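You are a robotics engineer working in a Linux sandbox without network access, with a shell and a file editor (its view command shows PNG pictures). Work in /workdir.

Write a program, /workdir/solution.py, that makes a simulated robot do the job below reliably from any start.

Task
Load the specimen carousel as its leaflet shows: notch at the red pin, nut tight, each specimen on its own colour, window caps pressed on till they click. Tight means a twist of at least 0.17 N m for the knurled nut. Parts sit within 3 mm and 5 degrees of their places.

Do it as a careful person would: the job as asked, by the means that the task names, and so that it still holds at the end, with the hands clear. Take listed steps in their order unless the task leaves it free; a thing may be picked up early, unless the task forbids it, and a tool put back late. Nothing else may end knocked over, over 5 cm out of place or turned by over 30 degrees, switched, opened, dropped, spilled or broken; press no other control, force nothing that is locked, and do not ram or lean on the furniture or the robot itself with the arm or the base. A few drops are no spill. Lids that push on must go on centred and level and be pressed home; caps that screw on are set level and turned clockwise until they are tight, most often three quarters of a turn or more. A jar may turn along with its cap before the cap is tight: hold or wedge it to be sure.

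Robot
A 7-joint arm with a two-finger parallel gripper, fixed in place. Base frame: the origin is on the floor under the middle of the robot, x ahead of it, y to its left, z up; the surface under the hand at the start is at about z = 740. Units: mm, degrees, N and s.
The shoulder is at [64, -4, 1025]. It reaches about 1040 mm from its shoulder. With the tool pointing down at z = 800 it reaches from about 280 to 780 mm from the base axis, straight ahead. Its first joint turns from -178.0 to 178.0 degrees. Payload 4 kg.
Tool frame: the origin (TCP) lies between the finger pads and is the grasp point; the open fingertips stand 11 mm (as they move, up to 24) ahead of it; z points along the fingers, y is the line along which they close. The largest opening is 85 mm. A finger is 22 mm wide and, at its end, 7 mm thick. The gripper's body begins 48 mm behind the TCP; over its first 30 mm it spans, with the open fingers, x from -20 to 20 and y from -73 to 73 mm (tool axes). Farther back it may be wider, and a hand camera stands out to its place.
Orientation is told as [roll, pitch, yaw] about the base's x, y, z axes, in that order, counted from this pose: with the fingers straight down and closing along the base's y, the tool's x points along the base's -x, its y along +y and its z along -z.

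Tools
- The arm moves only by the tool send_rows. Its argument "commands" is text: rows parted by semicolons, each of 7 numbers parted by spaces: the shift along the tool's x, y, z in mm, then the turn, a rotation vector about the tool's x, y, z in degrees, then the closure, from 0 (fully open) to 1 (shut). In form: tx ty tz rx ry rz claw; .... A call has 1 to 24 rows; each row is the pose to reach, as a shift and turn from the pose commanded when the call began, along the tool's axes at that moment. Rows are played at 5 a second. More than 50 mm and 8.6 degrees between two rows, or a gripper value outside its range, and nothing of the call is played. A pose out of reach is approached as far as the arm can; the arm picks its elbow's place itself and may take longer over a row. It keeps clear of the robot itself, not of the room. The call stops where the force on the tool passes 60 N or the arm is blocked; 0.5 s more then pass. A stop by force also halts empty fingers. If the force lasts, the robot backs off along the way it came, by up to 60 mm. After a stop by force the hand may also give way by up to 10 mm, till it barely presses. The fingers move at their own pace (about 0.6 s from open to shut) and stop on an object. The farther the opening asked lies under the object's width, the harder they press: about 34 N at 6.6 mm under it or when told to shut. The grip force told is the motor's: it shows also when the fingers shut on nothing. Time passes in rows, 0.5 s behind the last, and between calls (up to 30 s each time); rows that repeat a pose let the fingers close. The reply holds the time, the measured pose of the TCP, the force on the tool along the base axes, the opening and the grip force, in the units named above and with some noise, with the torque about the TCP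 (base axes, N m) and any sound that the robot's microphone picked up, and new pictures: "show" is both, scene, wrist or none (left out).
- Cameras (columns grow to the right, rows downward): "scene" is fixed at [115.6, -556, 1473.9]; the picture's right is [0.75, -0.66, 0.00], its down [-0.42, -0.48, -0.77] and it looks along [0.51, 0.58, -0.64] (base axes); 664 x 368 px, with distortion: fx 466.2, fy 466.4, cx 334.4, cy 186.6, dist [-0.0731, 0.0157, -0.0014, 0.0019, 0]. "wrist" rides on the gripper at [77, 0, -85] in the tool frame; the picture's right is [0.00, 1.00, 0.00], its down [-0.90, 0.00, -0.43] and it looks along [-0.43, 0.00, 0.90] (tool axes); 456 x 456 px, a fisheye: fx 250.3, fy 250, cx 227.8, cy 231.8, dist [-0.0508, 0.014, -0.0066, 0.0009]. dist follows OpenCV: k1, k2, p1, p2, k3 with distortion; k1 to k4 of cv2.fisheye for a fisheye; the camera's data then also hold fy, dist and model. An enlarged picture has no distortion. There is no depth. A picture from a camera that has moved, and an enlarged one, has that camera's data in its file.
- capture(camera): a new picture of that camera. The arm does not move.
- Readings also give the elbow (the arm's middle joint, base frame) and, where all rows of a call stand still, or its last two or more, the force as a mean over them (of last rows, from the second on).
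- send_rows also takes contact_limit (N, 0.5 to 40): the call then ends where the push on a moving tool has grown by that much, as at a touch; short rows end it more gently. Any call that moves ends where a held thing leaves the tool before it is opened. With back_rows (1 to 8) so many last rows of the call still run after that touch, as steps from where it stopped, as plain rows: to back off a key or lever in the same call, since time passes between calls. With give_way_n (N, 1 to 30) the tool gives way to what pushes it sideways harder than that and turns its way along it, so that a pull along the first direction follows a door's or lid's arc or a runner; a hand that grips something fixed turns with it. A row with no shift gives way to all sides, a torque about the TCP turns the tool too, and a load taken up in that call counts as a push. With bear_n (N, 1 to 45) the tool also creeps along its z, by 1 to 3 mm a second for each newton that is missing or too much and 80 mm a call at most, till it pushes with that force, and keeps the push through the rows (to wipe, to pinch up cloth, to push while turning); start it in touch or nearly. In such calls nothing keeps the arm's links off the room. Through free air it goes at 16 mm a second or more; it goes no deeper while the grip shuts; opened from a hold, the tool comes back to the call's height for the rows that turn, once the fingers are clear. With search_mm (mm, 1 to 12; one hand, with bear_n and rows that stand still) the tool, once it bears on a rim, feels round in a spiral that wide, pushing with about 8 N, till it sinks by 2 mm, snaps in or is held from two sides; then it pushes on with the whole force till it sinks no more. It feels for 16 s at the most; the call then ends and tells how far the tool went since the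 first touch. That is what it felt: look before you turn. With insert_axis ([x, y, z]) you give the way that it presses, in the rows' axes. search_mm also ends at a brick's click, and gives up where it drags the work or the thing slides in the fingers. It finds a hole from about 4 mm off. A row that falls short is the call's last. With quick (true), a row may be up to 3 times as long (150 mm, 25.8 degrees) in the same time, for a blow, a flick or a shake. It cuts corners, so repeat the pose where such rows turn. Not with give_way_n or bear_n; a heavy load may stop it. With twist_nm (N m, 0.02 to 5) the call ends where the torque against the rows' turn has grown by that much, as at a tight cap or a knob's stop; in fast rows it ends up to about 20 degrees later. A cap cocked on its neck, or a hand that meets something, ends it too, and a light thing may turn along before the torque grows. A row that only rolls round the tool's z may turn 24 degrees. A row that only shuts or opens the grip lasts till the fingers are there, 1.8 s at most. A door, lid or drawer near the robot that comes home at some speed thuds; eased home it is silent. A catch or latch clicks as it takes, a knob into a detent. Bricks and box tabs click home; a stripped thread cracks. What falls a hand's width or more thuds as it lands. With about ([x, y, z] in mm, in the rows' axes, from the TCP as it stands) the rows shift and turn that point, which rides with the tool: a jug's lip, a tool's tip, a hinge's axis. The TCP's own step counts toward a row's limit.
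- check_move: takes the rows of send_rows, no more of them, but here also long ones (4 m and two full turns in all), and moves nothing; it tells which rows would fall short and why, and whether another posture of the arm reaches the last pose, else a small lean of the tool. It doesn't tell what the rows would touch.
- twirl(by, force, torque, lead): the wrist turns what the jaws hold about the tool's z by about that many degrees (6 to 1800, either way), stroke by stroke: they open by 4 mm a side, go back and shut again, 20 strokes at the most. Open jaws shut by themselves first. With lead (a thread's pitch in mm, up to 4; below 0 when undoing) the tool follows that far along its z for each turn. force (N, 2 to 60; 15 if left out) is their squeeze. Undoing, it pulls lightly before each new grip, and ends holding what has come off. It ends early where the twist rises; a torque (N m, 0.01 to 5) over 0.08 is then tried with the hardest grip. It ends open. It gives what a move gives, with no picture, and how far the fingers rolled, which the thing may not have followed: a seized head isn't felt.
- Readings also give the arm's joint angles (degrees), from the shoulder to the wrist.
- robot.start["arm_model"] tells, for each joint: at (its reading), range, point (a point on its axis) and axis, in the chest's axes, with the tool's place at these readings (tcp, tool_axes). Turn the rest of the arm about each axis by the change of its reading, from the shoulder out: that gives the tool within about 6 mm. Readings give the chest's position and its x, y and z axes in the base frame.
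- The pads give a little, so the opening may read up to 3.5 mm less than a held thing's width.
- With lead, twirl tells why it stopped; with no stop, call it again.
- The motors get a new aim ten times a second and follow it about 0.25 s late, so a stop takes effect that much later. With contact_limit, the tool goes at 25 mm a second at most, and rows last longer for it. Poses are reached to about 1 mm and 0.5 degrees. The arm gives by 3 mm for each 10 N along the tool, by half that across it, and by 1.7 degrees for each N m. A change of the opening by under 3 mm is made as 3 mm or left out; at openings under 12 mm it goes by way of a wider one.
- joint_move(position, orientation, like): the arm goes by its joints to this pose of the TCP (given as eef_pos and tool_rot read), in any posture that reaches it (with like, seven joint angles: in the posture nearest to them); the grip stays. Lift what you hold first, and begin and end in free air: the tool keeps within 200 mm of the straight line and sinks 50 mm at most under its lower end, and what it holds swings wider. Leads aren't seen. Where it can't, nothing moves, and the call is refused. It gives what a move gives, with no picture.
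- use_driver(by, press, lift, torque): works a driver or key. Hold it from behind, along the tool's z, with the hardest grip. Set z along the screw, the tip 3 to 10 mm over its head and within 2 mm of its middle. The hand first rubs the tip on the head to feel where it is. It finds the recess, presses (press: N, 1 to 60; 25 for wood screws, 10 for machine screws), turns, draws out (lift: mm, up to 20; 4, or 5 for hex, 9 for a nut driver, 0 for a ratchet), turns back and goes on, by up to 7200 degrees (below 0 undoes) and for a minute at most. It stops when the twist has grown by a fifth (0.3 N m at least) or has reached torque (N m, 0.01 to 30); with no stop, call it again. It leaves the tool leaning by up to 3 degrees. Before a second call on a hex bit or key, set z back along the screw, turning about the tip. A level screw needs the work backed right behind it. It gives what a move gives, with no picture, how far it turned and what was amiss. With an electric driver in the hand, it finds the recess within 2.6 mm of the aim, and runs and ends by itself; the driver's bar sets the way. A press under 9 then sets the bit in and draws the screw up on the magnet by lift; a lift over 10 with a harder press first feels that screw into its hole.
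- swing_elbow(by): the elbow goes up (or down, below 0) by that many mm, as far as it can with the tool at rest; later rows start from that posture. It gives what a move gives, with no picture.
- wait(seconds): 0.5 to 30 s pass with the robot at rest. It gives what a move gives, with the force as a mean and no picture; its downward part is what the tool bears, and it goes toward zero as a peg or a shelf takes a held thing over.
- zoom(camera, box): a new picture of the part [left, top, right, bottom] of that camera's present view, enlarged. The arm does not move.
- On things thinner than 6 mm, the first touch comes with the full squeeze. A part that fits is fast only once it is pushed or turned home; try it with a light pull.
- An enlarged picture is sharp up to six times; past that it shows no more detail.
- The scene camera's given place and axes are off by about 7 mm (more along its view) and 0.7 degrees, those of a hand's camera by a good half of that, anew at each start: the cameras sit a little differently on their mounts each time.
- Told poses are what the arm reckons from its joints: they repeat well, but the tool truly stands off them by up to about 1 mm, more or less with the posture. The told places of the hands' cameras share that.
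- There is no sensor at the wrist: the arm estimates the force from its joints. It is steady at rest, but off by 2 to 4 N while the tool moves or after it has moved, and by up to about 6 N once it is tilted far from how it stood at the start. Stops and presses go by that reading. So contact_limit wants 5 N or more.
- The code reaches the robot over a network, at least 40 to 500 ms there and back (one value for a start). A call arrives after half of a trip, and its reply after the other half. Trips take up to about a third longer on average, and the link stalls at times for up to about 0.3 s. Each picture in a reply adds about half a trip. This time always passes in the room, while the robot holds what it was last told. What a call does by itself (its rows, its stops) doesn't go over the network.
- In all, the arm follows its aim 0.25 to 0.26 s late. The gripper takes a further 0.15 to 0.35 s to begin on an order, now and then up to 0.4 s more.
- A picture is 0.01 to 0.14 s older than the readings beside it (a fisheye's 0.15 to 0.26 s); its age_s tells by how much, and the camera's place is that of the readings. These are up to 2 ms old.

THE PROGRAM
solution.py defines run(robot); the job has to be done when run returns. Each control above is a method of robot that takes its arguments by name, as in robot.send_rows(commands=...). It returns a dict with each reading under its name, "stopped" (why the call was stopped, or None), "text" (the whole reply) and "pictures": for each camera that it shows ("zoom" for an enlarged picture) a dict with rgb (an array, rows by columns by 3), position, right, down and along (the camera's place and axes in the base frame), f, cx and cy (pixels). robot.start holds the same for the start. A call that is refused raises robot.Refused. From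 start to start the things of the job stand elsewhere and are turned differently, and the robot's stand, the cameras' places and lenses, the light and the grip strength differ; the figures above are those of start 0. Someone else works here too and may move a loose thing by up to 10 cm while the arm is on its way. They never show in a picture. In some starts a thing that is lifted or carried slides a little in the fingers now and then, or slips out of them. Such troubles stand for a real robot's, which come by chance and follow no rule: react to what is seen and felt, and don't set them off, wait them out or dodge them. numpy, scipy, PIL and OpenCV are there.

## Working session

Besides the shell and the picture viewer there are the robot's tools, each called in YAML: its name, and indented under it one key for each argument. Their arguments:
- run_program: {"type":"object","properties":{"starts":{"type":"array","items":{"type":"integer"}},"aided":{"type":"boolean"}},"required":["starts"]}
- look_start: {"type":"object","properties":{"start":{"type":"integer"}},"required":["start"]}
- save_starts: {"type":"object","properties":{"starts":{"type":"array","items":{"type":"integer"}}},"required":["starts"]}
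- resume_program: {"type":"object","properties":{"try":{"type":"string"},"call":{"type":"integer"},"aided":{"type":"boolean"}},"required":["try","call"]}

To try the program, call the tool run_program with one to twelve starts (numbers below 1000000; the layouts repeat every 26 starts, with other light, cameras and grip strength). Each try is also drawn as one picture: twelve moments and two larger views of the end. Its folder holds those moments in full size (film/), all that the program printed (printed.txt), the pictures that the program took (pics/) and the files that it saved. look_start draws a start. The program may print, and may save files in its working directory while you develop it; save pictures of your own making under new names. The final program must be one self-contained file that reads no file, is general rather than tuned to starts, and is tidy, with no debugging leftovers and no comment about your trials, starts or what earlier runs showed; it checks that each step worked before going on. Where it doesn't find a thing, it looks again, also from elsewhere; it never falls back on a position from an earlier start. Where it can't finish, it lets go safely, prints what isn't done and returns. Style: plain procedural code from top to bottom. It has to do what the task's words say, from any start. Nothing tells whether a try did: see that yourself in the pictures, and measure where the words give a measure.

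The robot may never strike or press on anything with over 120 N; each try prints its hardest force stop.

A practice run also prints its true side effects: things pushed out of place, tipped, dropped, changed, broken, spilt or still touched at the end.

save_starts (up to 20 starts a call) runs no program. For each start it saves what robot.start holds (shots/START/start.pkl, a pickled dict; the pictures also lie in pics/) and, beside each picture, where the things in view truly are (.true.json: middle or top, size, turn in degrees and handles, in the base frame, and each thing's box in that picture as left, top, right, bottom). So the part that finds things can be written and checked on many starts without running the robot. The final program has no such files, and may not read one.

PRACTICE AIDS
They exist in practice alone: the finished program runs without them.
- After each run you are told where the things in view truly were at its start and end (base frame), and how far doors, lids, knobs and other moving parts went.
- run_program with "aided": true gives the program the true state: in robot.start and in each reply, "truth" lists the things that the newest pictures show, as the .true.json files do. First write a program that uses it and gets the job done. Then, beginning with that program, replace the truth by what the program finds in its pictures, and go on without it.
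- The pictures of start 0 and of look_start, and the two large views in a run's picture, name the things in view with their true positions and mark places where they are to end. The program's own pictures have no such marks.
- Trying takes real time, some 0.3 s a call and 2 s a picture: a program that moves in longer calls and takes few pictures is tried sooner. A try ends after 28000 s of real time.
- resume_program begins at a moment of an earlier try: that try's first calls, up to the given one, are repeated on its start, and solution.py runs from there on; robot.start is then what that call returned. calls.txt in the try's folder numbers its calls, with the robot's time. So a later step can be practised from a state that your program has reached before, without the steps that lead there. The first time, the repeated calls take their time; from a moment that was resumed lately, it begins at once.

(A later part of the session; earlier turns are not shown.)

```bash
cd /workdir && cat src/d_cam.py src/e_fit.py src/f_find.py
```

```text
# ---------------------------------------------------------------- cameras

def make_view(s, picture, on_hand=True):
    axes = Rotation.from_matrix(np.array([picture["right"], picture["down"], picture["along"]]).T).as_matrix()
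    return SimpleNamespace(
        rgb=picture["rgb"], told=(np.array(picture["position"], float), axes), on_hand=on_hand,
        f=np.array([picture["f"], picture.get("fy", picture["f"])]), centre=np.array([picture["cx"], picture["cy"]]),
        model=picture.get("model"), dist=picture.get("dist"), tool=s.tool, opening=s.opening,
        hidden=None, smooth=None, maps=None)


def eye(s, view):
    """The camera's pose, with the hand camera's mounting error taken out."""
    return chain(view.told, s.mount) if view.on_hand else view.told


def to_pixels(view, local):
    depth = np.maximum(local[..., 2:], 1e-3)
    flat = local[..., :2] / depth
    r = np.linalg.norm(flat, axis=-1, keepdims=True) + 1e-9
    if view.model == "fisheye":
        t = np.arctan(r)
        flat = flat / r * t * np.polyval([*view.dist[::-1], 1.0], t * t)
    elif view.model:
        flat = flat * np.polyval([view.dist[1], view.dist[0], 1.0], np.minimum(r * r, 1.5))
    return flat * view.f + view.centre


def project(s, view, points):
    return to_pixels(view, inward(eye(s, view), points))


def sample(image, pixels):
    """Interpolated values of an image at an (n, m, 2) array of pixels; 0 outside."""
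    return cv2.remap(image, np.clip(pixels, -9, 3e4).astype(np.float32), None, cv2.INTER_LINEAR)


def disc(radius):
    return cv2.getStructuringElement(cv2.MORPH_ELLIPSE, (2 * radius + 1,) * 2)


def covered(s, view, solids):
    """The pixels that convex solids cover, with a little to spare."""
    mask = np.zeros(view.rgb.shape[:2], np.uint8)
    for solid in solids:
        pixels = np.clip(project(s, view, solid), -9999, 9999)
        cv2.fillConvexPoly(mask, cv2.convexHull(pixels.round().astype(np.int32)), 1)
    return cv2.dilate(mask, disc(4)) > 0


def hide(s, view, solids):
    """Mark a picture's border, and what the solids cover in it, as not to be used."""
    view.hidden = np.pad(covered(s, view, solids)[5:-5, 5:-5], 5, constant_values=True)
    return view


def finger_solids(view):
    tip = fingertip(view.opening)
    return [brick(view.tool, 0, side * (view.opening / 2 + 7), 11, 7, tip - 45, tip) for side in (-1, 1)]


def zoom_box(s, middle, half):
    size = np.array(s.wrist.rgb.shape[1::-1])
    middle = np.clip(middle, half, size - half)
    box = [int(v) for v in (*(middle - half), *(middle + half))]
    view = make_view(s, s.robot.zoom(camera="wrist", box=box)["pictures"]["zoom"])
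    return hide(s, view, finger_solids(view))


def look(s, point, radius):
    """An enlarged hand camera picture of a ball round a point."""
    local = inward(chain(chain(s.tool, (CAMERA_AT, CAMERA_AXES)), s.mount), point)
    half = int(np.clip(s.wrist.f[0] * radius / np.linalg.norm(local), 38, 125))
    return zoom_box(s, to_pixels(s.wrist, local), half)


def rough_board(s, views):
    """Match the dark board and the coloured table round it. Gives the board's pose."""
    step = 5.0
    xs, ys = np.arange(-700, 1300, step), np.arange(-1200, 1200, step)
    grid = np.stack(np.meshgrid(xs, ys, [TABLE_Z + BOARD_THICK], indexing="ij"), -1)[:, :, 0]
    dark, green = np.zeros((2, len(xs), len(ys)), np.float32)
    for view in views:
        flat = sample(view.rgb, project(s, view, grid)).astype(np.float32)
        tint = flat[..., 1] / (flat[..., 0] + flat[..., 2] + 1) * 2
        grey = np.ptp(flat, axis=2) < 0.25 * flat.max(axis=2)
        green = np.maximum(green, tint > 1.16)
        dark = np.maximum(dark, grey & (tint < 1.1) & (flat[..., 1] > 35) & (flat[..., 1] < 135))
    offsets = np.stack(np.meshgrid(*[np.arange(-400, 401, step)] * 2, indexing="ij"), -1)
    best = (-np.inf, None)
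    for angle in np.arange(-90, 90, 1.5):
        outside = beyond_board(offsets @ yaw(angle)[:2, :2])
        inner, rim = outside < 0, (outside >= 0) & (outside < 30)
        template = (inner / inner.sum() - rim / rim.sum()).astype(np.float32) / 2
        scores = cv2.matchTemplate(dark - green, template, cv2.TM_CCORR)
        i, j = np.unravel_index(scores.argmax(), scores.shape)
        if scores[i, j] > best[0]:
            middle = grid[i, j] + [400, 400, 0]
            facing = angle if abs(wrap(angle - bearing(middle))) < 90 else wrap(angle + 180)
            best = (scores[i, j], (middle, yaw(facing)))
    return best[1]


# ---------------------------------------------------------------- fitting shapes to pictures

def in_sight(tubes, points, camera):
    """Which points no tube hides from the camera; all in the tubes' frame."""
    x, y, radius, bore, bottom, top = tubes.T
    ray = camera - points + 1e-6
    dx, dy, square = points[:, :1] - x, points[:, 1:2] - y, ray[:, :1] ** 2 + ray[:, 1:2] ** 2
    nearest = -(dx * ray[:, :1] + dy * ray[:, 1:2]) / square
    miss = dx ** 2 + dy ** 2 - nearest ** 2 * square
    outer = np.sqrt(np.maximum((radius - 0.15) ** 2 - miss, 0) / square)
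    inner = np.sqrt(np.maximum((bore + 0.15) ** 2 * (bore > 0) - miss, 0) / square)
    a, b = (bottom + 0.05 - points[:, 2:]) / ray[:, 2:], (top - 0.05 - points[:, 2:]) / ray[:, 2:]
    first = np.maximum(np.maximum(np.minimum(a, b), nearest - outer), 0)
    last = np.minimum(np.maximum(a, b), nearest + outer)
    return ~((first < last) & ((first < nearest - inner) | (last > nearest + inner))).any(axis=1)


def outline(s, view, shape, pose):
    """A shape's visible edges: points in space, pixels, normals in the picture, lengths, pixels to the mm."""
    camera = eye(s, view)
    seen_from = inward(pose, camera[0])
    x, y, radius, z, side = shape.flanks.T
    dx, dy = seen_from[0] - x, seen_from[1] - y
    angle = np.arctan2(dy, dx) + side * np.arccos(np.minimum(radius / np.hypot(dx, dy + 1e-9), 1))
    points = np.vstack([shape.points, np.c_[x + radius * np.cos(angle), y + radius * np.sin(angle), z]])
    steps = np.vstack([shape.steps, np.tile(shape.spacing * UP, (len(z), 1))])
    keep = in_sight(shape.tubes, points, seen_from)
    points, steps = outward(pose, points[keep]), steps[keep] @ pose[1].T
    local = inward(camera, points)
    pixels = to_pixels(view, local)
    run = to_pixels(view, local + 0.1 * steps @ camera[1]) - pixels + 1e-9
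    scale = view.f[0] / np.maximum(local[:, 2], 1.0)
    column, row = np.clip(pixels, 0, np.array(view.hidden.shape[::-1]) - 1).astype(int).T
    keep = ~view.hidden[row, column]
    return (points[keep], pixels[keep], unit(run[keep]) @ [[0, 1], [-1, 0]],
            (10 * np.linalg.norm(run, axis=1) / scale)[keep], scale[keep])


def smoothed(view):
    """The picture with its dark tones stretched and its grain taken out."""
    if view.smooth is None:
        view.smooth = cv2.GaussianBlur(np.sqrt(view.rgb.astype(np.float32) + 4) * 20, (0, 0), 1.0)
    return view.smooth


def edge_maps(view):
    """For each of 12 directions, where a picture at a third of its size has an edge that faces that way."""
    if view.maps is None:
        small = cv2.resize(smoothed(view), None, fx=1 / 3, fy=1 / 3, interpolation=cv2.INTER_AREA)
        slope = (cv2.Scharr(small, -1, 1, 0) + 1j * cv2.Scharr(small, -1, 0, 1)) / 32
        tensor = (slope ** 2).sum(axis=2)
        size = np.abs(tensor)
        strength = size / (size + 25.0)
        maps = [strength * np.maximum(np.cos(np.angle(tensor) - k * np.pi / 6), 0) ** 3 for k in range(12)]
        view.maps = np.array([np.pad(cv2.GaussianBlur(cv2.dilate(m, None) + m, (0, 0), 0.8) / 2, 60) for m in maps],
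                             np.float32)
    return view.maps


def best_shift(view, pixels, normals, lengths, span):
    """Slide an outline over the picture by up to `span` pixels. Gives the best score and its shift."""
    half = int(min(span / 3 + 1, 59))
    windows = np.lib.stride_tricks.sliding_window_view(edge_maps(view), (2 * half + 1,) * 2, axis=(1, 2))
    facing = np.round(np.arctan2(normals[:, 1], normals[:, 0]) * 12 / np.pi).astype(int) % 12
    column, row = (np.round((pixels - 1) / 3).astype(int) + 60 - half).T
    scores = np.tensordot(lengths.astype(np.float32), windows[facing, row, column], 1)
    i, j = np.unravel_index(scores.argmax(), scores.shape)
    return scores[i, j] - 0.4 * lengths.sum(), 3.0 * (np.array([j, i]) - half)


def edges_across(view, pixels, normals, reach):
    """Offset (pixels) and clearness (0 to 1) of the likeliest edge within `reach` pixels along each normal."""
    offsets = np.arange(-reach - 1.5, reach + 1.6, 0.5)
    line = pixels[:, None] + normals[:, None] * offsets[:, None]
    beside = 1.5 * normals[:, None, ::-1] * [1, -1]
    profile = sum(sample(smoothed(view), line + k * beside) for k in (-1, 0, 1)) / 3
    slope = np.linalg.norm(profile[:, 4:] - profile[:, :-4], axis=2) / 2
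    offsets = offsets[3:-3]
    before, at, after = slope[:, :-2], slope[:, 1:-1], slope[:, 2:]
    merit = np.where((at > before) & (at >= after), np.sqrt(at), 0) * (1 - 0.7 * (offsets / reach) ** 2)
    pick = np.arange(len(pixels)), merit.argmax(axis=1)
    shift = 0.25 * (before - after)[pick] / np.minimum((before + after - 2 * at)[pick], -1e-6)
    return offsets[pick[1]] + np.clip(shift, -0.5, 0.5), np.clip(at[pick] / 3.0 - 0.5, 0, 1) * (merit[pick] > 0)


def evidence(s, view, shape, pose, reach, whole=False):
    """Edge points, their pull in space, how far off the picture has them (mm), how sure that is, their lengths.

    Each point looks for its own edge within `reach` pixels, or the `whole` outline slides that many mm.
    """
    points, pixels, normals, lengths, scale = outline(s, view, shape, pose)
    if not len(points):
        return points, points, lengths, lengths, lengths
    camera = eye(s, view)
    local = inward(camera, points)
    pull = np.c_[normals, -(normals * local[:, :2]).sum(axis=1) / local[:, 2]] @ camera[1].T
    if whole:
        shift = best_shift(view, pixels, normals, lengths, reach * scale.mean())[1] / scale.mean()
        own = fit(s, shape, (pose[0] + camera[1][:, :2] @ shift, pose[1]), [view], [6, 6, 6, 0, 0, 0], (12, 9, 6))
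        return points, pull, pull @ (own[0] - pose[0]), np.full(len(points), 1.0), lengths
    offsets, clear = edges_across(view, pixels, normals, reach)
    sure = clear / (1 + (3 * offsets / reach) ** 2) / (0.1 + (reach / scale / 3) ** 2)
    return points, pull, offsets / scale, sure, lengths


def nudged(pose, middle, step):
    """A pose shifted by step[0] and turned about `middle` by step[1]."""
    spin = turn(step[1])
    return (pose[0] - middle) @ spin.T + middle + step[0], spin @ pose[1]


def fit_together(s, things, reaches, span=0.0, axes=np.eye(3), calibrate=False):
    """Move things, each (shape, pose, views, play), onto their edges in the views. Gives the poses.

    `play` is how far a thing may stray, as shifts along and turns about the axes. With `span` the outlines
    first slide as a whole. With `calibrate` the hand camera's mounting is fitted along with them.
    """
    poses = [thing[1] for thing in things]
    plays = [thing[3] for thing in things] + [MOUNT_PLAY * calibrate]
    stiffness = np.maximum(np.concatenate(plays), 1e-4) ** -2.0
    total = np.zeros(len(stiffness))
    total[-6:] = calibrate * np.r_[s.mount[0], turn_of(s.mount[1])]
    for reach, whole in [(span, True)] * bool(span) + [(reach, False) for reach in reaches]:
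        normal, target, middles = np.diag(stiffness), -stiffness * total, []
        for k, (shape, _, views, _) in enumerate(things):
            middles.append(outward(poses[k], shape.tubes[:, 5].max() / 2 * UP))
            for view in views:
                camera = eye(s, view)
                points, pull, gaps, sure, lengths = evidence(s, view, shape, poses[k], reach, whole)
                rows = np.zeros((len(points), len(total)))
                rows[:, 6 * k:6 * k + 6] = np.c_[pull @ axes, np.radians(np.cross(points - middles[k], pull)) @ axes]
                rows[:, -6:] = -np.c_[pull @ camera[1], np.radians(np.cross(points - camera[0], pull)) @ camera[1]]
                weights = sure * np.minimum(lengths, 1.5)
                normal += rows.T @ (rows * weights[:, None])
                target += rows.T @ (gaps * weights)
        step = np.linalg.solve(normal, target)
        total += step
        poses = [nudged(pose, middle, own.reshape(2, 3) @ axes.T)
                 for pose, middle, own in zip(poses, middles, step.reshape(-1, 6))]
        s.mount = chain(s.mount, (step[-6:-3], turn(step[-3:])))
    return poses


def fit(s, shape, pose, views, play, reaches=(12, 9, 6, 4, 4), **options):
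    return fit_together(s, [(shape, pose, views, play)], reaches, **options)[0]


def match(s, shape, pose, views, reach=4):
    """Length (mm) of the shape's edges that the pictures confirm, and its share of all that should show."""
    found = expected = 0.0
    for view in views:
        _, pixels, normals, lengths, _ = outline(s, view, shape, pose)
        if len(pixels):
            offsets, clear = edges_across(view, pixels, normals, reach)
            found += (lengths * clear * (1 - 0.5 * (offsets / reach) ** 2)).sum()
            expected += lengths.sum()
    return found, found / max(expected, 1.0)


# ---------------------------------------------------------------- finding things

def paint_gaps(rgb, names):
    """How unlike each named paint the colours are; light and shade count for little."""
    own = np.log(np.asarray(rgb, np.float32) + 12)
    gaps = []
    for name in names:
        gap = own - np.log(np.float32(PAINTS[name]) + 12)
        gaps.append(np.sqrt(np.maximum((gap ** 2).sum(axis=-1) - 0.9 * gap.sum(axis=-1) ** 2 / 3, 0)))
    return np.stack(gaps, -1)


def board_points(s, view, z):
    """For each pixel of an enlarged picture, where its ray meets the height z of the board's frame."""
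    camera = chain(inverse(s.board), eye(s, view))
    pixels = np.stack(np.meshgrid(*map(np.arange, view.rgb.shape[1::-1])), -1)
    rays = np.dstack([(pixels - view.centre) / view.f, np.ones(pixels.shape[:2])]) @ camera[1].T
    return camera[0] + rays * (z - camera[0][2]) / np.minimum(rays[..., 2:], -0.05)


def measure_light(s, views):
    """The gain that gives the board its known grey."""
    greys = [view.rgb[beyond_board(board_points(s, view, 0.0)) < 0] for view in views]
    s.gain = np.float32(PAINTS["board"] / np.median(np.vstack(greys), axis=0))


def paints_of(s, view):
    """The name of the nearest paint for each pixel."""
    return np.array(list(PAINTS))[paint_gaps(cv2.GaussianBlur(view.rgb, (0, 0), 1.0) * s.gain, PAINTS).argmin(axis=2)]


def leaflet_foot(s, views):
    """For each y of the map, the x up to which the bare table shows before the leaflets."""
    xs, ys = np.arange(BOARD_HALF[0], 240.0), np.arange(-BOARD_HALF[1], BOARD_HALF[1])
    grid = outward(s.board, np.stack(np.meshgrid(xs, ys, [-BOARD_THICK], indexing="ij"), -1)[:, :, 0])
    bare = np.max([sample(np.float32(paints_of(s, view) == "table"), project(s, view, grid)) for view in views], axis=0)
    foot = np.where(cv2.blur(bare, (91, 1)) > 0.35, xs[:, None], xs[0]).max(axis=0)
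    return np.interp(MAP_Y, ys, cv2.erode(foot[None], np.ones((1, 71)))[0])


def table_top(points, paints):
    """The part of a picture that shows the table or what is on it."""
    bare = cv2.erode(np.uint8((paints == "table") | (beyond_board(points) < 0)), disc(5))
    if bare.any():
        cv2.fillConvexPoly(bare, cv2.convexHull(cv2.findNonZero(bare)), 1)
    return bare > 0


def find_spots(s, views, known):
    """(radius, middle) of each thing on the board and the table that is no fixture or known part, largest first."""
    fixtures, spots = fixture_solids(s), []
    for view in views:
        points, paints = board_points(s, view, 6.0), paints_of(s, view)
        pale, dark = np.isin(paints, ["white", "steel"]), paints == "black"
        shown = ~np.isin(paints, ["table", "board"]) & ~(covered(s, view, fixtures) & (pale | dark))
        shown &= ~(covered(s, view, [brick(s.board, *LABEL, 0, 0)]) & pale)
        shown &= ~covered(s, view, fixtures[:2] + [solid for part in known for solid in part_solids(part.kind, part.pose)])
        shown &= ~view.hidden & (points[..., 0] < np.interp(points[..., 1], MAP_Y, s.leaflets) - 8)
        shown &= table_top(points, paints)
        shown = cv2.morphologyEx(shown.astype(np.uint8), cv2.MORPH_CLOSE, disc(2))
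        for contour in cv2.findContours(shown, cv2.RETR_CCOMP, cv2.CHAIN_APPROX_SIMPLE)[0]:
            if cv2.contourArea(contour) < 2500:
                cv2.drawContours(shown, [contour], 0, 1, -1)
        size = cv2.GaussianBlur(cv2.distanceTransform(shown, cv2.DIST_L2, 5), (0, 0), 1.5)
        for i, j in np.argwhere((size > 3.0) & (size == cv2.dilate(size, disc(6)))):
            middle = outward(s.board, points[i, j])
            spots.append((size[i, j] * inward(eye(s, view), middle)[2] / view.f[0], middle))
    kept = []
    for radius, middle in sorted(spots, key=lambda spot: -spot[0]):
        if all(np.linalg.norm(middle - other) > size + 6 for size, other in kept):
            kept.append((radius, middle))
    return kept


def recognise(s, kinds, near, views):
    """Kinds and poses that explain the edges near a point, as (merit, share, kind, pose), the best first."""
    results = []
    for kind in kinds:
        ranked = []
        for axes in kind.turns:
            pose = pose_about(kind, near, axes)
            score = 0.0
            for view in views:
                _, pixels, normals, lengths, scale = outline(s, view, kind.shape, pose)
                if len(pixels):
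                    score += best_shift(view, pixels, normals, lengths, 9.0 * scale.mean())[0]
            ranked.append((score, pose))
        best = sorted(ranked, key=lambda entry: -entry[0])[:5]
        for _, pose in ranked[:2] + best:
            pose = fit(s, kind.shape, pose, views, [6, 6, 6, 10, 10, 10], span=9.0)
            found, share = match(s, kind.shape, pose, views)
            results.append((found * (1 - 0.55 / max(share, 0.01)), share, kind, pose))
    return sorted(results, key=lambda entry: -entry[0])


def tones_of(s, views, kind, pose):
    """How unlike each of its kind's colours a part looks."""
    body = drum(pose, 0, 0, 0.45 * kind.width, *kind.band)
    pixels = np.vstack([view.rgb[covered(s, view, [body])] for view in views])
    return np.percentile(paint_gaps(pixels * s.gain, kind.colours), 35, axis=0)


def ring_pixels(s, views, pose, radius, z):
    """The colours that the pictures show along a ring round a pose's axis."""
    return np.vstack([sample(view.rgb, project(s, view, outward(pose, ring(radius, z)))[None])[0] for view in views])


def specimen_contrast(s, views, pose):
    """How much the middle of a mount's top face stands out from its rim; None if no picture shows that face."""
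    facing = [view for view in views if angle_between(unit(inward(pose, eye(s, view)[0])), UP) < 65]
    if not facing:
        return None
    middle, rim = [np.log(np.median(ring_pixels(s, facing, pose, r, MOUNT.height), axis=0) + 12) for r in (2.0, 9.5)]
    return np.linalg.norm(middle - rim)


def right_way_up(s, views, pose):
    """A mount's outline is the same both ways up: its top is the end that carries the specimen."""
    flipped = pose_about(MOUNT, middle_of(MOUNT, pose), pose[1] @ turn([180.0, 0, 0]))
    contrasts = [specimen_contrast(s, views, choice) for choice in (pose, flipped)]
    return (pose, flipped)[np.argmax([0.35 if contrast is None else contrast for contrast in contrasts])]


def height_over_floor(s, kind, pose):
    """How far a part's lowest point is above the board or table under its middle."""
    floor = -BOARD_THICK * (beyond_board(inward(s.board, middle_of(kind, pose))) > 0)
    return inward(s.board, np.vstack(part_solids(kind, pose)))[:, 2].min() - floor


def at_rest(s, views, kind, pose):
    """A pose that is nearly square on the board or table, made exactly so."""
    square = 90.0 * round(tilt_of(pose) / 90)
    axis = pose[1][:, 2]
    correction = turn(unit(np.cross(UP, axis) + 1e-9) * (square - tilt_of(pose)))
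    level = pose_about(kind, middle_of(kind, pose), correction @ pose[1])
    lift = height_over_floor(s, kind, level)
    if abs(square - tilt_of(pose)) > 8 or abs(lift) > 2.5:
        return pose
    return fit(s, kind.shape, raised(level, -lift), views, [3, 3, 0, 0, 0, 5], (6, 4, 4))


def identify(s, kinds, near, views):
    """The part that the pictures show near a point, or None."""
    for _, share, kind, pose in recognise(s, kinds, near, views):
        if share < 0.7:
            continue
        pose = at_rest(s, views, kind, right_way_up(s, views, pose) if kind is MOUNT else pose)
        tones = tones_of(s, views, kind, pose)
        if tones.min() < 0.4 and height_over_floor(s, kind, pose) > (-2.5 if tilt_of(pose) < 8 else -13):
            return SimpleNamespace(kind=kind, pose=pose, tones=tones, hold=None, seated=False)
    return None
```

```bash
cd /workdir && cat src/g_look.py src/h_plan.py src/i_seat.py src/j_hand.py src/k_main.py
```

```text
# ---------------------------------------------------------------- looking about

RAYS = unit(np.array([[-0.45, 0, 0.893], [-0.26, 0, 0.966], [-0.42, 0.375, 0.83], [-0.42, -0.375, 0.83]]))
VIEW_AXES = np.array([turn([*polar(lean, side), 0]) @ tool_axes(heading) for heading in range(0, 360, 15)
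                      for lean, side in [(0, 0)] + [(lean, side) for lean in (15, 30) for side in range(0, 360, 45)]])
SURVEYS = [[(-130, 0), (-130, 250), (70, 250), (70, 0), (70, -250), (-130, -250)],
           [(-60, -135), (-60, 135), (60, 135), (60, 400), (-200, 400), (-260, 135), (-260, -135), (-200, -400),
            (60, -400), (60, -135)]]


def look_from(s, point, radius, directions, distance=165.0):
    """Enlarged pictures of a point from about these (heading, tilt) directions, as far as the arm gets there."""
    axes, rays = np.repeat(VIEW_AXES, len(RAYS), axis=0), np.tile(RAYS, (len(VIEW_AXES), 1))
    sights = np.einsum("nij,nj->ni", axes, rays)
    tools = (point - axes @ CAMERA_AT - distance * sights, axes)
    costs = strain(s, tools) + angle_between(axes[..., 2], -UP) / 20
    roomy, hand, views = roomy_relief(s), hand_points(85.0), []
    set_opening(s, 85.0)
    for direction in directions:
        roll = np.abs(posture(s, tools)[6] - posture(s, s.aim)[6])
        total = costs + roll / 70 + angle_between(-sights, slanted(*direction)) / 5
        order = np.argsort(total)[:min(150, np.isfinite(total).sum())]
        order = order[is_clear(s, roomy, hand, (tools[0][order], axes[order]))]
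        if len(order) and travel(s, (tools[0][order[0]], axes[order[0]])):
            views.append(look(s, point, radius))
    return views


def survey(s, stops):
    """Pictures straight down from above these points of the board's frame."""
    axes, views = tool_axes(bearing(s.board[1][:, 0]), 10.0), []
    set_opening(s, 85.0)
    for x, y in stops:
        if travel(s, within_reach(s, (outward(s.board, [x, y, 330]) - axes @ CAMERA_AT, axes))):
            views.append(zoom_box(s, s.wrist.centre - [0, 72], 105))
    return views


def find_stand(s):
    """Find the board and the stand, and with them how the hand camera sits. Gives the survey, or None."""
    level = [20, 20, 0, 0, 0, 3]
    views = [make_view(s, s.robot.start["pictures"]["scene"], False)]
    for _ in range(3):
        s.mount = (np.zeros(3), np.eye(3))
        s.board = s.stand = rough_board(s, views)
        s.leaflets = np.full(len(MAP_Y), BOARD_HALF[0])
        withdraw(s)
        views = survey(s, SURVEYS[0])
        s.board = s.stand = fit(s, BOARD, rough_board(s, views), views, level, (20, 20, 14, 10, 8, 6))
        ahead = bearing(s.board[1][:, 0])
        close = look_from(s, outward(s.board, 25 * UP), 85, [(ahead - 90, 26), (ahead, 3), (ahead + 90, 26)], 200)
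        stand = fit(s, STAND, s.board, close, [20, 20, 0, 0, 0, 0.3], (6, 4, 3), span=25, calibrate=True)
        board = fit(s, BOARD, (stand[0], s.board[1]), views, level, (9, 6, 4))
        s.board, s.stand = fit_together(s, [(BOARD, board, views, level), (STAND, stand, close, level)],
                                        (9, 9, 6, 6, 4, 4, 3, 3), calibrate=True)
        if match(s, STAND, s.stand, close)[1] > 0.8:
            measure_light(s, views)
            s.leaflets = leaflet_foot(s, views)
            return views
        views.append(make_view(s, s.robot.capture(camera="scene")["pictures"]["scene"], False))
    return None


def inspect(s, kinds, near):
    """Look at a place from two sides, and at a part that isn't upright also toward its ends. Gives it, or None."""
    radius, distance = (78, 200) if kinds[0] is PLATE else (34, 165)
    ahead = bearing(s.board[1][:, 0])
    side = 55 if inward(s.board, s.aim[0])[1] > inward(s.board, near)[1] else -55
    views = look_from(s, near, radius, [(ahead + side, 28), (ahead - side, 28)], distance)
    part = identify(s, kinds, near, views) if views else None
    if part and tilt_of(part.pose) > 8:
        near, heading = middle_of(part.kind, part.pose), bearing(part.pose[1][:, 2])
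        views += look_from(s, near, radius, [(heading, 42), (heading + 180, 42)], distance)
        part = identify(s, [part.kind], near, views)
    return part


def missing_kinds(s):
    return [kind for kind in KINDS if sum(part.kind is kind for part in s.parts) < len(kind.colours)]


def distance_to(part, point):
    return np.linalg.norm((middle_of(part.kind, part.pose) - point)[:2])


def add_part(s, kinds, near):
    """Inspect a place and note the part that is there, if it is a new one."""
    part = inspect(s, kinds, near) if kinds else None
    if part and all(other.kind is not part.kind or distance_to(other, middle_of(part.kind, part.pose)) > 8
                    for other in s.parts):
        s.parts.append(part)
        return True
    return False


def take_stock(s, views):
    """Bring the list of loose parts into line with a survey."""
    spots = find_spots(s, views, [part for part in s.parts if part.seated])
    s.parts = [part for part in s.parts if part.seated or any(distance_to(part, at) < 14 for _, at in spots)]
    for radius, at in sorted(spots, key=lambda spot: (spot[0] < 35, spot[0] < 4, -inward(s.board, spot[1])[1])):
        if all(distance_to(part, at) > part.kind.radius + 6 for part in s.parts):
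            add_part(s, [kind for kind in missing_kinds(s) if (kind is PLATE) == (radius > 35)], at + 3 * UP)


def search(s, kind):
    """Look all over the table till no part of a kind is missing. True if none is."""
    for stops in SURVEYS:
        if any(kind is other for other in missing_kinds(s)):
            take_stock(s, survey(s, stops))
    return all(kind is not other for other in missing_kinds(s))

# ---------------------------------------------------------------- choosing a grip

SPINS = np.array([yaw(angle) for angle in range(0, 360, 5)])
MARGINS, CRAMPED = (1, 2, 3, 4), np.array([np.inf, 6.0, 2.0, 0.6, 0.0])
PICK_GAP, RELEASE_GAP = 5.0, 2.5


def holds_for(kind):
    """The ways in which the pads can take a part, as (cost, tool pose in the part's frame), the best first."""
    tip, holds = fingertip(kind.width), []
    band = np.outer(np.arange(*kind.band, 0.5) + 0.25, UP)
    for pitch in [0] + [side * pitch for pitch in (10, 20, 30, 45, 60, 90, 120, 135) for side in (-1, 1)]:
        axes = turn([0.0, pitch, 0.0]) @ FINGERS_DOWN
        for across in np.arange(-7.5, 8.0, 2.5):
            for depth in (-3, -1, 0, 1, 2, 3, 5, 7):
                hold = (band.mean(axis=0) - axes @ [across, 0, tip - depth], axes)
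                x, _, z = inward(hold, band).T
                contact = np.clip(np.minimum(tip - z, 11 - np.abs(x)), 0, 4).sum() / 8
                corner = outward(hold, [[-11, 0, tip], [11, 0, tip]])[:, 2].min()
                if contact > 3.0 and (kind is not PLATE or corner > 11.4):
                    holds.append((max(10 - contact, 0) * 0.7 + abs(across) / 4 + abs(depth) / 50, hold))
    return sorted(holds, key=lambda entry: entry[0])


def grip_costs(s, maps, cloud, pose, hold, per_degree, limit):
    """What it costs to hold a part at a pose, for each spin about its axis; infinite from `limit` on."""
    turns = pose[1] @ SPINS
    tools = (pose[0] + turns @ hold[0], turns @ hold[1])
    lean, skew = angle_between(tools[1][..., 2], -UP), np.abs(angle_between(tools[1][..., 1], UP) - 90)
    costs = np.where((lean < 62) & (skew < 12), lean * per_degree + skew / 2, np.inf)
    if costs.min() < limit:
        costs += np.maximum(strain(s, tools), strain(s, raised(tools, 45.0)))
    for points in (cloud[cloud[:, 2] > 5], cloud):
        live = costs < limit
        cramped = CRAMPED[is_clear(s, maps, points, (tools[0][live], tools[1][live])).sum(axis=0)]
        costs[live] += cramped if points is cloud else np.where(costs[live] + cramped < limit, 0, np.inf)
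    return np.where(costs < limit, costs, np.inf)


def make_goal(pose, entry=0.0, cost=0.0, drop=0.0, final=False):
    """A place for a part: it sinks in there by `entry`, and is let go `drop` above where it comes to rest."""
    return SimpleNamespace(pose=raised(pose, drop), entry=entry - drop if entry else 0.0, cost=cost + drop / 2,
                           drop=drop, final=final)


def direct_move(s, part, pose, goals):
    """The cheapest way to take a part from a pose to one of the goals: (cost, hold, its pose there, goal)."""
    kind, best = part.kind, (60.0, None, None, None)
    heights = relief(s, part)
    maps = np.array([grown(heights, margin) for margin in MARGINS])
    picking, releasing = [np.vstack([hand_points(kind.width), hand_points(kind.width + 2 * gap)])
                          for gap in (PICK_GAP, RELEASE_GAP)]
    for own, hold in holds_for(kind):
        limit = best[0] - own - min(goal.cost for goal in goals)
        if limit <= 0:
            break
        taking = own + grip_costs(s, maps, picking, pose, hold, 1 / 15, limit)
        square = np.allclose(hold[0][:2], 0) and np.allclose(hold[1], FINGERS_DOWN)
        for goal in goals:
            limit = best[0] - taking.min() - goal.cost
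            if limit > 0 and (square or not (goal.final and kind is NUT)):
                leaving = grip_costs(s, maps, releasing, goal.pose, hold, 1 / 6 if goal.entry else 1 / 15, limit)
                i, j = [(taking + leaving).argmin()] * 2 if kind is PLATE else [taking.argmin(), leaving.argmin()]
                if taking[i] + leaving[j] + goal.cost < best[0]:
                    best = (taking[i] + leaving[j] + goal.cost, chain((np.zeros(3), SPINS[i]), hold),
                            (goal.pose[0], goal.pose[1] @ SPINS[j] @ SPINS[i].T), goal)
    return best


def resting_places(s, part, lying):
    """Free places, as (pose, entry), where a part can be set down upright or on its side for a better grip."""
    kind = part.kind

    def room(point):
        return min([distance_to(other, point) - other.kind.radius for other in s.parts if other is not part] + [90.0])

    def roomiest(places, z):
        return max((outward(s.board, [x, y, z]) for x, y in places), key=room)

    near = roomiest([(-215, y) for y in (0, 60, -60, 120, -120, 180, -180)], -BOARD_THICK)
    far = roomiest([(x, y) for x in (20, 60, -20) for y in (200, 240, 160)], 0.0)
    if lying:
        ways = [(near, 100), (near, -100), (far, 180), (far, 140)]
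        return [(pose_about(kind, at + kind.radius * UP, yaw(bearing(at - s.shoulder) + side) @ turn([0, 90.0, 0])), 0)
                for at, side in ways if room(at) > kind.radius + 15]
    if kind is STUB:
        holders = [roomiest(HOLDERS[:3], HOLDER_SEAT), roomiest(HOLDERS[3:], HOLDER_SEAT)]
        return [((at, np.eye(3)), kind.entry) for at in holders if room(at) > 15]
    return [((at, s.stand[1]), 0) for at in (near, far) if room(at) > kind.radius + 10]


def next_move(s, part, pose, seat, stops=2):
    """The first move of the cheapest way to a seat, with at most that many changes of grip on the way."""
    best = direct_move(s, part, pose, [make_goal(seat, part.kind.entry, final=True)])
    if best[0] < 11.0 or not stops:
        return best
    goals = []
    for lying in (False, True)[:1 + (stops == 2 and tilt_of(pose) > 50)]:
        for place, entry in resting_places(s, part, lying):
            cost = 4.0 + next_move(s, part, place, seat, int(lying))[0]
            goals += [make_goal(place, entry, cost, drop) for drop in ((0, 4, 8, 11) if lying else (0, 3))]
    return min([best, direct_move(s, part, pose, goals)], key=lambda move: move[0]) if goals else best

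# ---------------------------------------------------------------- the carousel

def make_seats(kind, places, z, colours):
    return [SimpleNamespace(kind=kind, at=np.array([x, y, z]), colour=colour, part=None)
            for (x, y), colour in zip(places, colours)]


def read_seats(s, views):
    """The seats on the plate, with the colours that are painted round them."""
    def colours(kind, places, radius):
        rings = [ring_pixels(s, views, chain(s.carousel, ([x, y, 0], np.eye(3))), radius, 4.7) for x, y in places]
        return linear_sum_assignment([np.percentile(paint_gaps(rgb * s.gain, kind.colours), 35, axis=0)
                                      for rgb in rings])[1]

    return (make_seats(NUT, [(0, 0)], NUT_SEAT, [0])
            + make_seats(MOUNT, WELLS, WELL_SEAT, colours(MOUNT, WELLS, 17.3))
            + make_seats(CAP, WELLS, WELL_SEAT, range(3))
            + make_seats(STUB, SOCKETS, SOCKET_SEAT, colours(STUB, SOCKETS, 7.5)))


def seat_pose(s, seat):
    return outward(s.carousel, seat.at), s.carousel[1]


def occupy(s, seat, part):
    seat.part, part.seated, part.pose = part, True, seat_pose(s, seat)


def carousel_shape(s, origin=np.zeros(3)):
    """The plate with all that is seated on it, about a point of the plate's frame."""
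    tubes = [(x + dx, y + dy, radius, bore, bottom + dz, top + dz) for seat in s.seats if seat.part
             for dx, dy, dz in [seat.at - origin] for x, y, radius, bore, bottom, top in seat.kind.tubes]
    return make_shape(tubes, np.array(NOTCH) - origin, 2.0)


def measure_carousel(s, views):
    s.carousel = fit(s, carousel_shape(s), s.carousel, views, [1, 1, 1, 0, 0, 1], (9, 6, 4, 4))
    for seat in s.seats:
        if seat.part:
            occupy(s, seat, seat.part)


def is_home(s, seat, pose):
    """Whether a part at this pose sits in the seat."""
    home = seat_pose(s, seat) if seat.kind is not PLATE else raised(s.stand, PLATE_SEAT)
    return (np.linalg.norm(middle_of(seat.kind, pose) - middle_of(seat.kind, home)) < 1.6 and tilt_of(pose) < 4
            and (seat.kind is not PLATE or angle_between(pose[1][:, 0], home[1][:, 0]) < 3))


def looks_home(s, seat, views):
    """Whether the pictures show the seat's part in it, and in the right colour."""
    kind = seat.kind
    shape = SimpleNamespace(**{**vars(kind.shape), "tubes": carousel_shape(s, seat.at).tubes})
    pose = fit(s, shape, seat_pose(s, seat), views, [1, 1, 2, 2, 2, 0], (9, 6, 4, 4))
    return match(s, shape, pose, views)[1] > 0.65 and is_home(s, seat, pose)


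def view_carousel(s):
    ahead = bearing(s.board[1][:, 0])
    return look_from(s, outward(s.carousel, 15 * UP), 78, [(ahead - 90, 28), (ahead, 10), (ahead + 90, 28)], 195)

# ---------------------------------------------------------------- handling parts

def descend(s, pose, start, end, step, limit):
    """Go straight down from `start` to `end` mm over a pose. False if the tool touched something first."""
    heights = np.linspace(start, end, int((start - end) / step) + 2)[1:]
    return play(s, [raised(pose, height) for height in heights], contact_limit=limit)


def rise(s, by):
    rows = [within_reach(s, pose) for pose in between(s, s.aim, raised(s.aim, by), 12.0)]
    glide(s, rows + rows[-1:])


def release(s, kind):
    move_fingers(s, kind.width + 2 * RELEASE_GAP)
    s.held = None


def pick(s, part, hold):
    """Take a last look at a part, grip it and lift it. True if it is in the hand."""
    kind = part.kind
    set_opening(s, kind.width + 2 * PICK_GAP)
    if not travel(s, raised(chain(part.pose, hold), 32)):
        return False
    views = [look(s, middle_of(kind, part.pose), kind.radius + 16)]
    seen = fit(s, kind.shape, part.pose, views, [3, 3, 0.3, 0, 0, 3], span=6)
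    if match(s, kind.shape, seen, views)[1] < 0.6 or not is_near(seen, part.pose, 3.0):
        return False
    grip = chain(seen, hold)
    free = descend(s, grip, 32, 12, 5, 10)
    s.aim = s.tool
    if free and descend(s, grip, 12, 0, 3, 8):
        move_fingers(s, 0.0)
        if grips(s, kind):
            part.hold = chain(hold, (inward(grip, s.tool[0]) * [1, 0, 1], np.eye(3)))
            s.held = part
        else:
            move_fingers(s, kind.width + 2 * PICK_GAP)
    rise(s, 30)
    return bool(s.held) and grips(s, kind)


def pose_in_hand(s):
    return chain(s.tool, inverse(s.held.hold))


def measure_hold(s):
    """Look how the part sits in the fingers by now. Gives the picture, with fingers and part masked."""
    kind = s.held.kind
    view = hide(s, look(s, middle_of(kind, pose_in_hand(s)), 42), [])
    seen = fit(s, kind.shape, pose_in_hand(s), [view], [0.7, 0.4, 1.0, 0, 3, 2], span=7, axes=s.tool[1])
    s.held.hold = chain(inverse(seen), s.tool)
    return hide(s, view, finger_solids(view) + part_solids(kind, seen))


def insert(s, pose, goal):
    """Lower the held part to a pose, feeling for the opening if it catches. True if it went in."""
    tool = chain(pose, s.held.hold)
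    glide(s, between(s, s.aim, raised(tool, goal.entry + 7)) + [raised(tool, goal.entry + 3)] * 2)
    if descend(s, tool, goal.entry + 3, 0.0 if goal.drop else -2.5, 1.5, 7):
        glide(s, [raised(s.aim, s.tool[0][2] - s.aim[0][2])])
    if goal.entry and s.tool[0][2] - tool[0][2] > 1.0:
        play(s, [s.aim] * 8, bear_n=14, search_mm=4, insert_axis=(-UP @ s.aim[1]).round(4).tolist())
        s.aim = s.tool
        glide(s, [raised(s.aim, 5.0)])
    return s.tool[0][2] - tool[0][2] < (0.5 * goal.entry or 5.0)


def put(s, pose, goal):
    """Carry the held part to a goal and set it in there. True if it is there, still gripped."""
    kind = s.held.kind
    for _ in range(3):
        if not travel(s, raised(chain(pose, s.held.hold), goal.entry + 12)):
            return False
        view = measure_hold(s)
        if goal.final and kind is not PLATE:
            on_plate = inward(s.carousel, pose[0])
            measure_carousel(s, [view])
            pose = (outward(s.carousel, on_plate), pose[1])
        if insert(s, pose, goal) and grips(s, kind):
            return True
        rise(s, 20)
    return False


def tighten(s):
    """Run the nut down its thread. True once it resists the full twist without turning further."""
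    for _ in range(8):
        read(s, s.robot.twirl(by=1800, force=15, torque=TIGHT, lead=1.0))
        s.aim = s.tool
        if "twist" in (s.reply["stopped"] or "") and abs(s.reply["fingers rolled"]) < 45:
            return True
    return False


def clicked(s):
    return any(word in line for line in s.heard for word in ("snap", "click"))


def press(s, cap):
    """Push a cap home with both fingertips on its rim. True once it has clicked."""
    spoke = bearing(cap[0] - s.carousel[0])
    tool = min([(cap[0] + (CAP.height + fingertip(22.0)) * UP, tool_axes(spoke + side)) for side in (0, 180)],
               key=lambda pose: strain(s, pose))
    set_opening(s, 22.0)
    for force in (35, 45):
        if not clicked(s) and travel(s, raised(tool, 12)):
            descend(s, tool, 12, -3, 2, 6)
            play(s, [s.aim] * 10, bear_n=force)
            s.aim = s.tool
            rise(s, 55)
    return clicked(s)

# ---------------------------------------------------------------- the job

def find_again(s, part, near):
    """Find a part that isn't where it was taken to be: first near a point, then all over the table."""
    s.parts = [other for other in s.parts if other is not part]
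    if not add_part(s, [part.kind], near):
        search(s, part.kind)


def set_aside(s):
    """Put the held part down where there is room, and let go. Gives the point where it should be."""
    part = s.held
    for (at, _), _ in resting_places(s, part, True):
        axes = pose_in_hand(s)[1]
        pose = pose_about(part.kind, at, axes)
        pose = raised(pose, -height_over_floor(s, part.kind, pose))
        if grips(s, part.kind) and put(s, pose, make_goal(pose)):
            break
    where = middle_of(part.kind, pose_in_hand(s))
    release(s, part.kind)
    rise(s, 30)
    return np.array([*where[:2], s.board[0][2] + 3])


def carry(s, part, seat, hold, pose, goal):
    """One move of a part, to its seat or to a resting place, with a look at how it went."""
    kind, near = part.kind, middle_of(part.kind, part.pose)
    if pick(s, part, hold):
        s.heard = []
        if put(s, pose, goal):
            part.pose, near = raised(pose, -goal.drop), middle_of(kind, raised(pose, -goal.drop))
            if goal.final and kind is NUT:
                s.fastened[kind.name] = tighten(s)
            release(s, kind)
            rise(s, 30)
            if goal.final and confirm(s, part, seat) or not goal.final and goal.entry:
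                return
    if s.held:
        near = set_aside(s)
    find_again(s, part, near)


def confirm(s, part, seat):
    """Finish a part's seating and check it. True if it sits home."""
    occupy(s, seat, part)
    if part.kind is NUT:
        withdraw(s)
    if part.kind is CAP:
        s.fastened[f"cap {seat.colour + 1}"] = press(s, part.pose)
    if part.kind is PLATE or part.kind is NUT:
        views = view_carousel(s)
    else:
        views = look_from(s, middle_of(part.kind, part.pose), 45, [(bearing(s.tool[1][:, 0]), 27)])
    measure_carousel(s, views)
    if not looks_home(s, seat, views):
        seat.part, part.seated = None, False
    elif part.kind is PLATE:
        s.seats = [seat] + read_seats(s, views)
    return part.seated


def pairings(s, kind):
    """The loose parts of a kind, each with the open seat of its colour; upright ones first."""
    parts = [part for part in s.parts if part.kind is kind and not part.seated]
    seats = [seat for seat in s.seats if seat.kind is kind and not seat.part]
    gaps = [[part.tones[seat.colour] + distance_to(part, seat_pose(s, seat)[0]) / 1e4 for seat in seats] for part in parts]
    pairs = [(parts[i], seats[j]) for i, j in zip(*linear_sum_assignment(gaps))] if parts else []
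    return sorted(pairs, key=lambda pair: (tilt_of(pair[0].pose) > 8, pair[1].colour))


def advance(s, kind):
    """Make one move toward having the parts of a kind seated. False if there is none to make."""
    if not pairings(s, kind):
        search(s, kind)
    for part, seat in pairings(s, kind):
        if is_home(s, seat, part.pose) and confirm(s, part, seat):
            return True
        _, hold, pose, goal = next_move(s, part, part.pose, raised(seat_pose(s, seat), THREAD * (kind is NUT)))
        if goal:
            carry(s, part, seat, hold, pose, goal)
            return True
    return False


def fill(s, kind):
    """Bring all parts of a kind to their seats. True if they are there."""
    for _ in range(8 + 3 * len(kind.colours)):
        if all(seat.part for seat in s.seats if seat.kind is kind):
            return True
        if not advance(s, kind):
            break
    return False


def final_check(s):
    """Look at the loaded carousel, and take up again what doesn't sit home. True if all does."""
    views = view_carousel(s)
    measure_carousel(s, views)
    faulty = [seat for seat in s.seats[2:] if not looks_home(s, seat, views)]
    for seat in faulty:
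        part, seat.part = seat.part, None
        find_again(s, part, middle_of(part.kind, part.pose))
    return not faulty


def load_carousel(s):
    """Do the leaflet's steps in their order. Gives what isn't done."""
    views = find_stand(s)
    if not views:
        return ["the stand was not found, so nothing is loaded"]
    s.carousel = raised(s.stand, PLATE_SEAT)
    s.seats = make_seats(PLATE, [(0, 0)], 0.0, [0])
    take_stock(s, views)
    for kind in KINDS:
        search(s, kind)
    for _ in range(3):
        for kind in KINDS:
            if not fill(s, kind):
                return [f"a {kind.name} is not in its seat, and the steps after it are left out"]
        if final_check(s):
            return [f"{name} is not fast" for name, fast in s.fastened.items() if not fast]
    return ["not all parts sit home"]


def run(robot):
    s = SimpleNamespace(robot=robot, heard=[], claw=0.0, held=None, parts=[], fastened={})
    read(s, robot.start)
    s.aim, s.wrist = s.tool, make_view(s, robot.start["pictures"]["wrist"])
    measure_arm(s)
    undone = load_carousel(s)
    withdraw(s)
    print("Not done: " + "; ".join(undone) if undone else "The carousel is loaded.")
```

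```bash
cd /workdir && cat dev/dbg.py dev/lib.py dev/build.py dev/mont.py; nproc; free -g
```

```text
# ================= debugging (not part of the final program)
import pickle as _pk, time as _time, traceback as _tb
_D = SimpleNamespace(f=None, depth=0, s=None, views=[], truth={}, events=[], last_share=None)
np.set_printoptions(precision=1, suppress=True, linewidth=250)
def _log(*a):
    t = _D.s.reply["t"] if _D.s is not None and hasattr(_D.s, "reply") else 0
    print(f"{t:7.1f} " + "  " * _D.depth + " ".join(str(x) for x in a), file=_D.f, flush=True)
def _pose(p):
    s = _D.s
    return f"b{inward(s.board, p[0])} tilt {tilt_of(p):.1f}@{bearing(p[1][:,2]):.0f}"
def _show(x):
    if isinstance(x, SimpleNamespace):
        if hasattr(x, "robot"): return ""
        if hasattr(x, "band"): return x.name
        if hasattr(x, "tones"): return f"<{x.kind.name} {x.kind.colours[int(np.argmin(x.tones))]} {min(x.tones):.2f} {_pose(x.pose)}{_terr(x.kind, x.pose)}>"
        if hasattr(x, "colour"): return f"seat({x.kind.name} {x.kind.colours[x.colour]})"
        if hasattr(x, "final"): return f"goal(final={x.final} entry={x.entry} drop={x.drop} {_pose(x.pose)})"
        if hasattr(x, "rgb"): return f"v{getattr(x, 'n', '?')}"
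        return "ns"
    if isinstance(x, tuple) and len(x) == 2 and np.shape(x[1]) == (3, 3): return f"({np.array(x[0])} lean {angle_between(x[1][:,2], -UP):.0f})"
    if isinstance(x, (list, tuple)): return "[" + " ".join(_show(y) for y in x[:16]) + "]"
    if isinstance(x, (float, np.floating)): return f"{x:.2f}"
    return str(x)
_NAMES = {'mount': 'polished mount', 'nut': 'knurled nut', 'stub': 'tall stub', 'cap': 'window cap', 'plate': 'carousel plate'}
def _terr(kind, pose):
    T = [t for t in _D.truth if t['name'] == _NAMES[kind.name]]
    if not T: return ""
    m = middle_of(kind, pose); t = min(T, key=lambda t: np.linalg.norm(m - t['centre']))
    return f" err{m - t['centre']} ttilt {t['tilt']}"
def _wrap(name, pre=True, event=None):
    f = globals()[name]
    def g(*a, **k):
        if a and hasattr(a[0], "robot"): _D.s = a[0]
        args = " ".join(_show(x) for x in a)
        if pre: _log(name, args)
        _D.depth += 1; t0 = _time.process_time()
        try: r = f(*a, **k)
        finally: _D.depth -= 1
        _log("=" if pre else name + " " + args + " ->", _show(r), f"({name})" if pre else "", f"{_time.process_time()-t0:.0f}cpu" if _time.process_time()-t0 > 3 else "")
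        if event and event(r): _D.events.append(f"{_D.s.reply['t']:.0f}:{name}({' '.join(x.kind.name for x in a if hasattr(x,'kind')) or (_D.s.held.kind.name if _D.s.held else '')})")
        return r
    globals()[name] = g
_no = lambda r: not r
for _n in "find_stand take_stock inspect carry measure_hold final_check".split(): _wrap(_n)
for _n in "pick put insert tighten press confirm".split(): _wrap(_n, event=_no)
for _n in "find_again set_aside".split(): _wrap(_n, event=lambda r: True)
_wrap("survey"); _wrap("find_spots", False); _wrap("identify", False); _wrap("looks_home", False, _no); _wrap("swing_to", False, _no); _wrap("read_seats", False)
_nm = next_move
def next_move(s, part, pose, seat, stops=2):
    r = _nm(s, part, pose, seat, stops)
    if stops == 2:
        _log("plan", f"{r[0]:.1f}", _show(r[3]), *([] if r[3] is None else ["pitch", round(angle_between(r[1][1][:, 2], -UP)), "inhand", inward(r[1], np.mean(part.kind.band) * UP), "j", posture(s, chain(pose, r[1])).round(), posture(s, chain(r[2], r[1])).round()]))
    return r
_match = match
def match(s, shape, pose, views, reach=4):
    r = _match(s, shape, pose, views, reach)
    import sys
    if sys._getframe(1).f_code.co_name != "recognise": _log(f"match {r[0]:.0f} {r[1]:.2f}", _pose(pose), _show(views))
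    return r
_mh = measure_hold
def measure_hold(s):
    h = s.held.hold; k = s.held.kind; before = inward(s.tool, middle_of(k, pose_in_hand(s))); p0 = pose_in_hand(s)
    r = _mh(s)
    p1 = pose_in_hand(s); hid = r.hidden; hide(s, r, []); sh = _match(s, k.shape, p1, [r])[1]; r.hidden = hid
    r.held = (k.name, p0, p1)
    _log("hold shift", (inward(s.tool, middle_of(k, p1)) - before).round(2).tolist(), "turn", turn_of(p1[1] @ p0[1].T) @ s.tool[1], f"share {sh:.2f}", _terr(k, p1))
    return r
_mc = measure_carousel
def measure_carousel(s, views):
    p = s.carousel; _mc(s, views)
    _log("carousel shift", (s.carousel[0] - p[0]).round(2).tolist(), f"yaw {turn_of(s.carousel[1] @ p[1].T)[2]:.2f}", "at", inward(s.stand, s.carousel[0]), "share %.0f %.2f" % _match(s, carousel_shape(s), s.carousel, views))
_zb = zoom_box
def zoom_box(s, middle, half):
    v = _zb(s, middle, half); v.n = _D.n - 1; _D.views.append(v); return v
class _Rb:
    def __init__(self, r): self.r = r; self.start = r.start; self.Refused = r.Refused
    def __getattr__(self, k):
        f = getattr(self.r, k)
        def g(**kw):
            r = f(**kw); _D.n += 1
            if r.get("truth"): _D.truth = r["truth"]
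            keys = ("t:", "eef_pos", "tool_rot", "force:", "ft_torque", "opening", "finger_force", "joint angles", "elbow", "chest", "joints allow", "mean force", "truth")
            extra = " | ".join(l for l in r["text"].split("\n") if not l.startswith(keys))
            opts = {a: b for a, b in kw.items() if a != "commands"}
            if k != "zoom" and (opts or extra or r.get("stopped")) and "eef_pos" in r:
                _log(f"#{_D.n-1}", k, opts if k != "joint_move" else "", "p", r["eef_pos"], "F", r["force"], "open", r["opening"], "q", np.round(r["joint angles"]).astype(int).tolist(), extra[:260].replace("; the commanded pose now lies on the row's line, as far along as the tool got", "").replace("the force on the tool changed by as much as was asked", "touch"))
            if "heard" in extra and "snap" not in extra or r.get("stopped") and "as much as was asked" not in r["stopped"] and k != "twirl" and "search_mm" not in kw: _D.events.append(f"{r['t']:.0f}:{extra[:70]}")
            if "search_mm" in kw: _D.events.append(f"{r['t']:.0f}:search({_D.s.held.kind.name})")
            return r
        return g
_glide = glide
def glide(s, poses):
    r = _glide(s, poses)
    if not r: _log("glide failed", f"#{_D.n-1}", _show(poses[-1]), _show(s.tool), s.reply["joint angles"], s.reply["stopped"])
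    return r
_run = run
def run(robot):
    _D.f = open("trace.txt", "w"); _D.n = 2; _D.events = []; _D.views = []; _D.depth = 0
    try: _run(_Rb(robot))
    except Exception: print(_tb.format_exc()[-900:]); _log(_tb.format_exc())
    s = _D.s
    print(f"t={s.reply['t']:.0f}", "; ".join(_D.events)[:900])
    for v in _D.views: v.smooth = v.maps = v.hidden = None; v.rgb = cv2.imencode(".png", v.rgb)[1]
    _pk.dump(dict(views=_D.views, **{k: getattr(s, k, None) for k in ("mount", "board", "stand", "gain", "leaflets", "carousel")}), open("log.pkl", "wb"))
import glob,pickle,json,sys,time
for _f in sorted(glob.glob('/workdir/src/*.py')): exec(compile(open(_f).read(),_f,'exec'))
def fake(start):
    s=SimpleNamespace(robot=SimpleNamespace(start=start),heard=[],mount=(np.zeros(3),np.eye(3)))
    read(s,start); measure_arm(s); s.wrist=make_view(s,start['pictures']['wrist']); return s
def load8(st):
    d=pickle.load(open(f'/workdir/runs/008_start{st}/log.pkl','rb'))
    s=fake(pickle.load(open(f'/workdir/shots/{st}/start.pkl','rb')))
    for _,v,_ in d['log']: v.smooth=v.maps=None; hide(s,v,finger_solids(v))
    return s,d
def overlay(s,v,items,size=300,text=''):
    k=size/v.rgb.shape[0]; im=cv2.resize(v.rgb,None,fx=k,fy=k,interpolation=cv2.INTER_AREA if k<1 else cv2.INTER_CUBIC)[:,:,::-1].copy()
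    for shape,pose in items:
        for x,y in np.round((outline(s,v,shape,pose)[1]+.5)*k-.5).astype(int): im[y,x]=(255,255,0)
    cv2.putText(im,text,(3,14),0,0.45,(0,255,255),1)
    return im
def montage(ims,out,cols=6):
    ims=list(ims)
    while len(ims)%cols: ims.append(ims[0]*0)
    cv2.imwrite('/workdir/pics/'+out+'.png',np.vstack([np.hstack(ims[i:i+cols]) for i in range(0,len(ims),cols)]))
np.set_printoptions(precision=2,suppress=True,linewidth=160)

def load(run):
    d=pickle.load(open(f'/workdir/runs/{run}/log.pkl','rb'))
    s=fake(pickle.load(open(f'/workdir/shots/0/start.pkl','rb')))
    s.views={}
    for k,x in d.items():
        if k!='views': setattr(s,k,x)
    for v in d['views']:
        v.rgb=cv2.imdecode(v.rgb,1); hide(s,v,finger_solids(v)); s.views[v.n]=v
    return s
import sys,glob
parts=sorted(glob.glob('/workdir/src/*.py'))
open('/workdir/solution.py','w').write(''.join(open(f).read() for f in parts+sys.argv[1:]))
import sys,cv2,numpy as np
out,cols,size=sys.argv[1],int(sys.argv[2]),int(sys.argv[3])
ims=[]
for f in sys.argv[4:]:
    im=cv2.imread(f); s=size/max(im.shape[:2]); im=cv2.resize(im,None,fx=s,fy=s,interpolation=cv2.INTER_AREA if s<1 else cv2.INTER_CUBIC)
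    cv2.putText(im,f.split('/')[-1][:-4],(3,14),0,0.45,(0,255,255),1); ims.append(im)
H=max(i.shape[0] for i in ims); W=max(i.shape[1] for i in ims)
ims=[cv2.copyMakeBorder(i,0,H-i.shape[0],0,W-i.shape[1],0) for i in ims]
while len(ims)%cols: ims.append(ims[0]*0)
cv2.imwrite(out,np.vstack([np.hstack(ims[i:i+cols]) for i in range(0,len(ims),cols)]))
2
               total        used        free      shared  buff/cache   available
Mem:               3           0           3           0           0           3
Swap:              0           0           0
```

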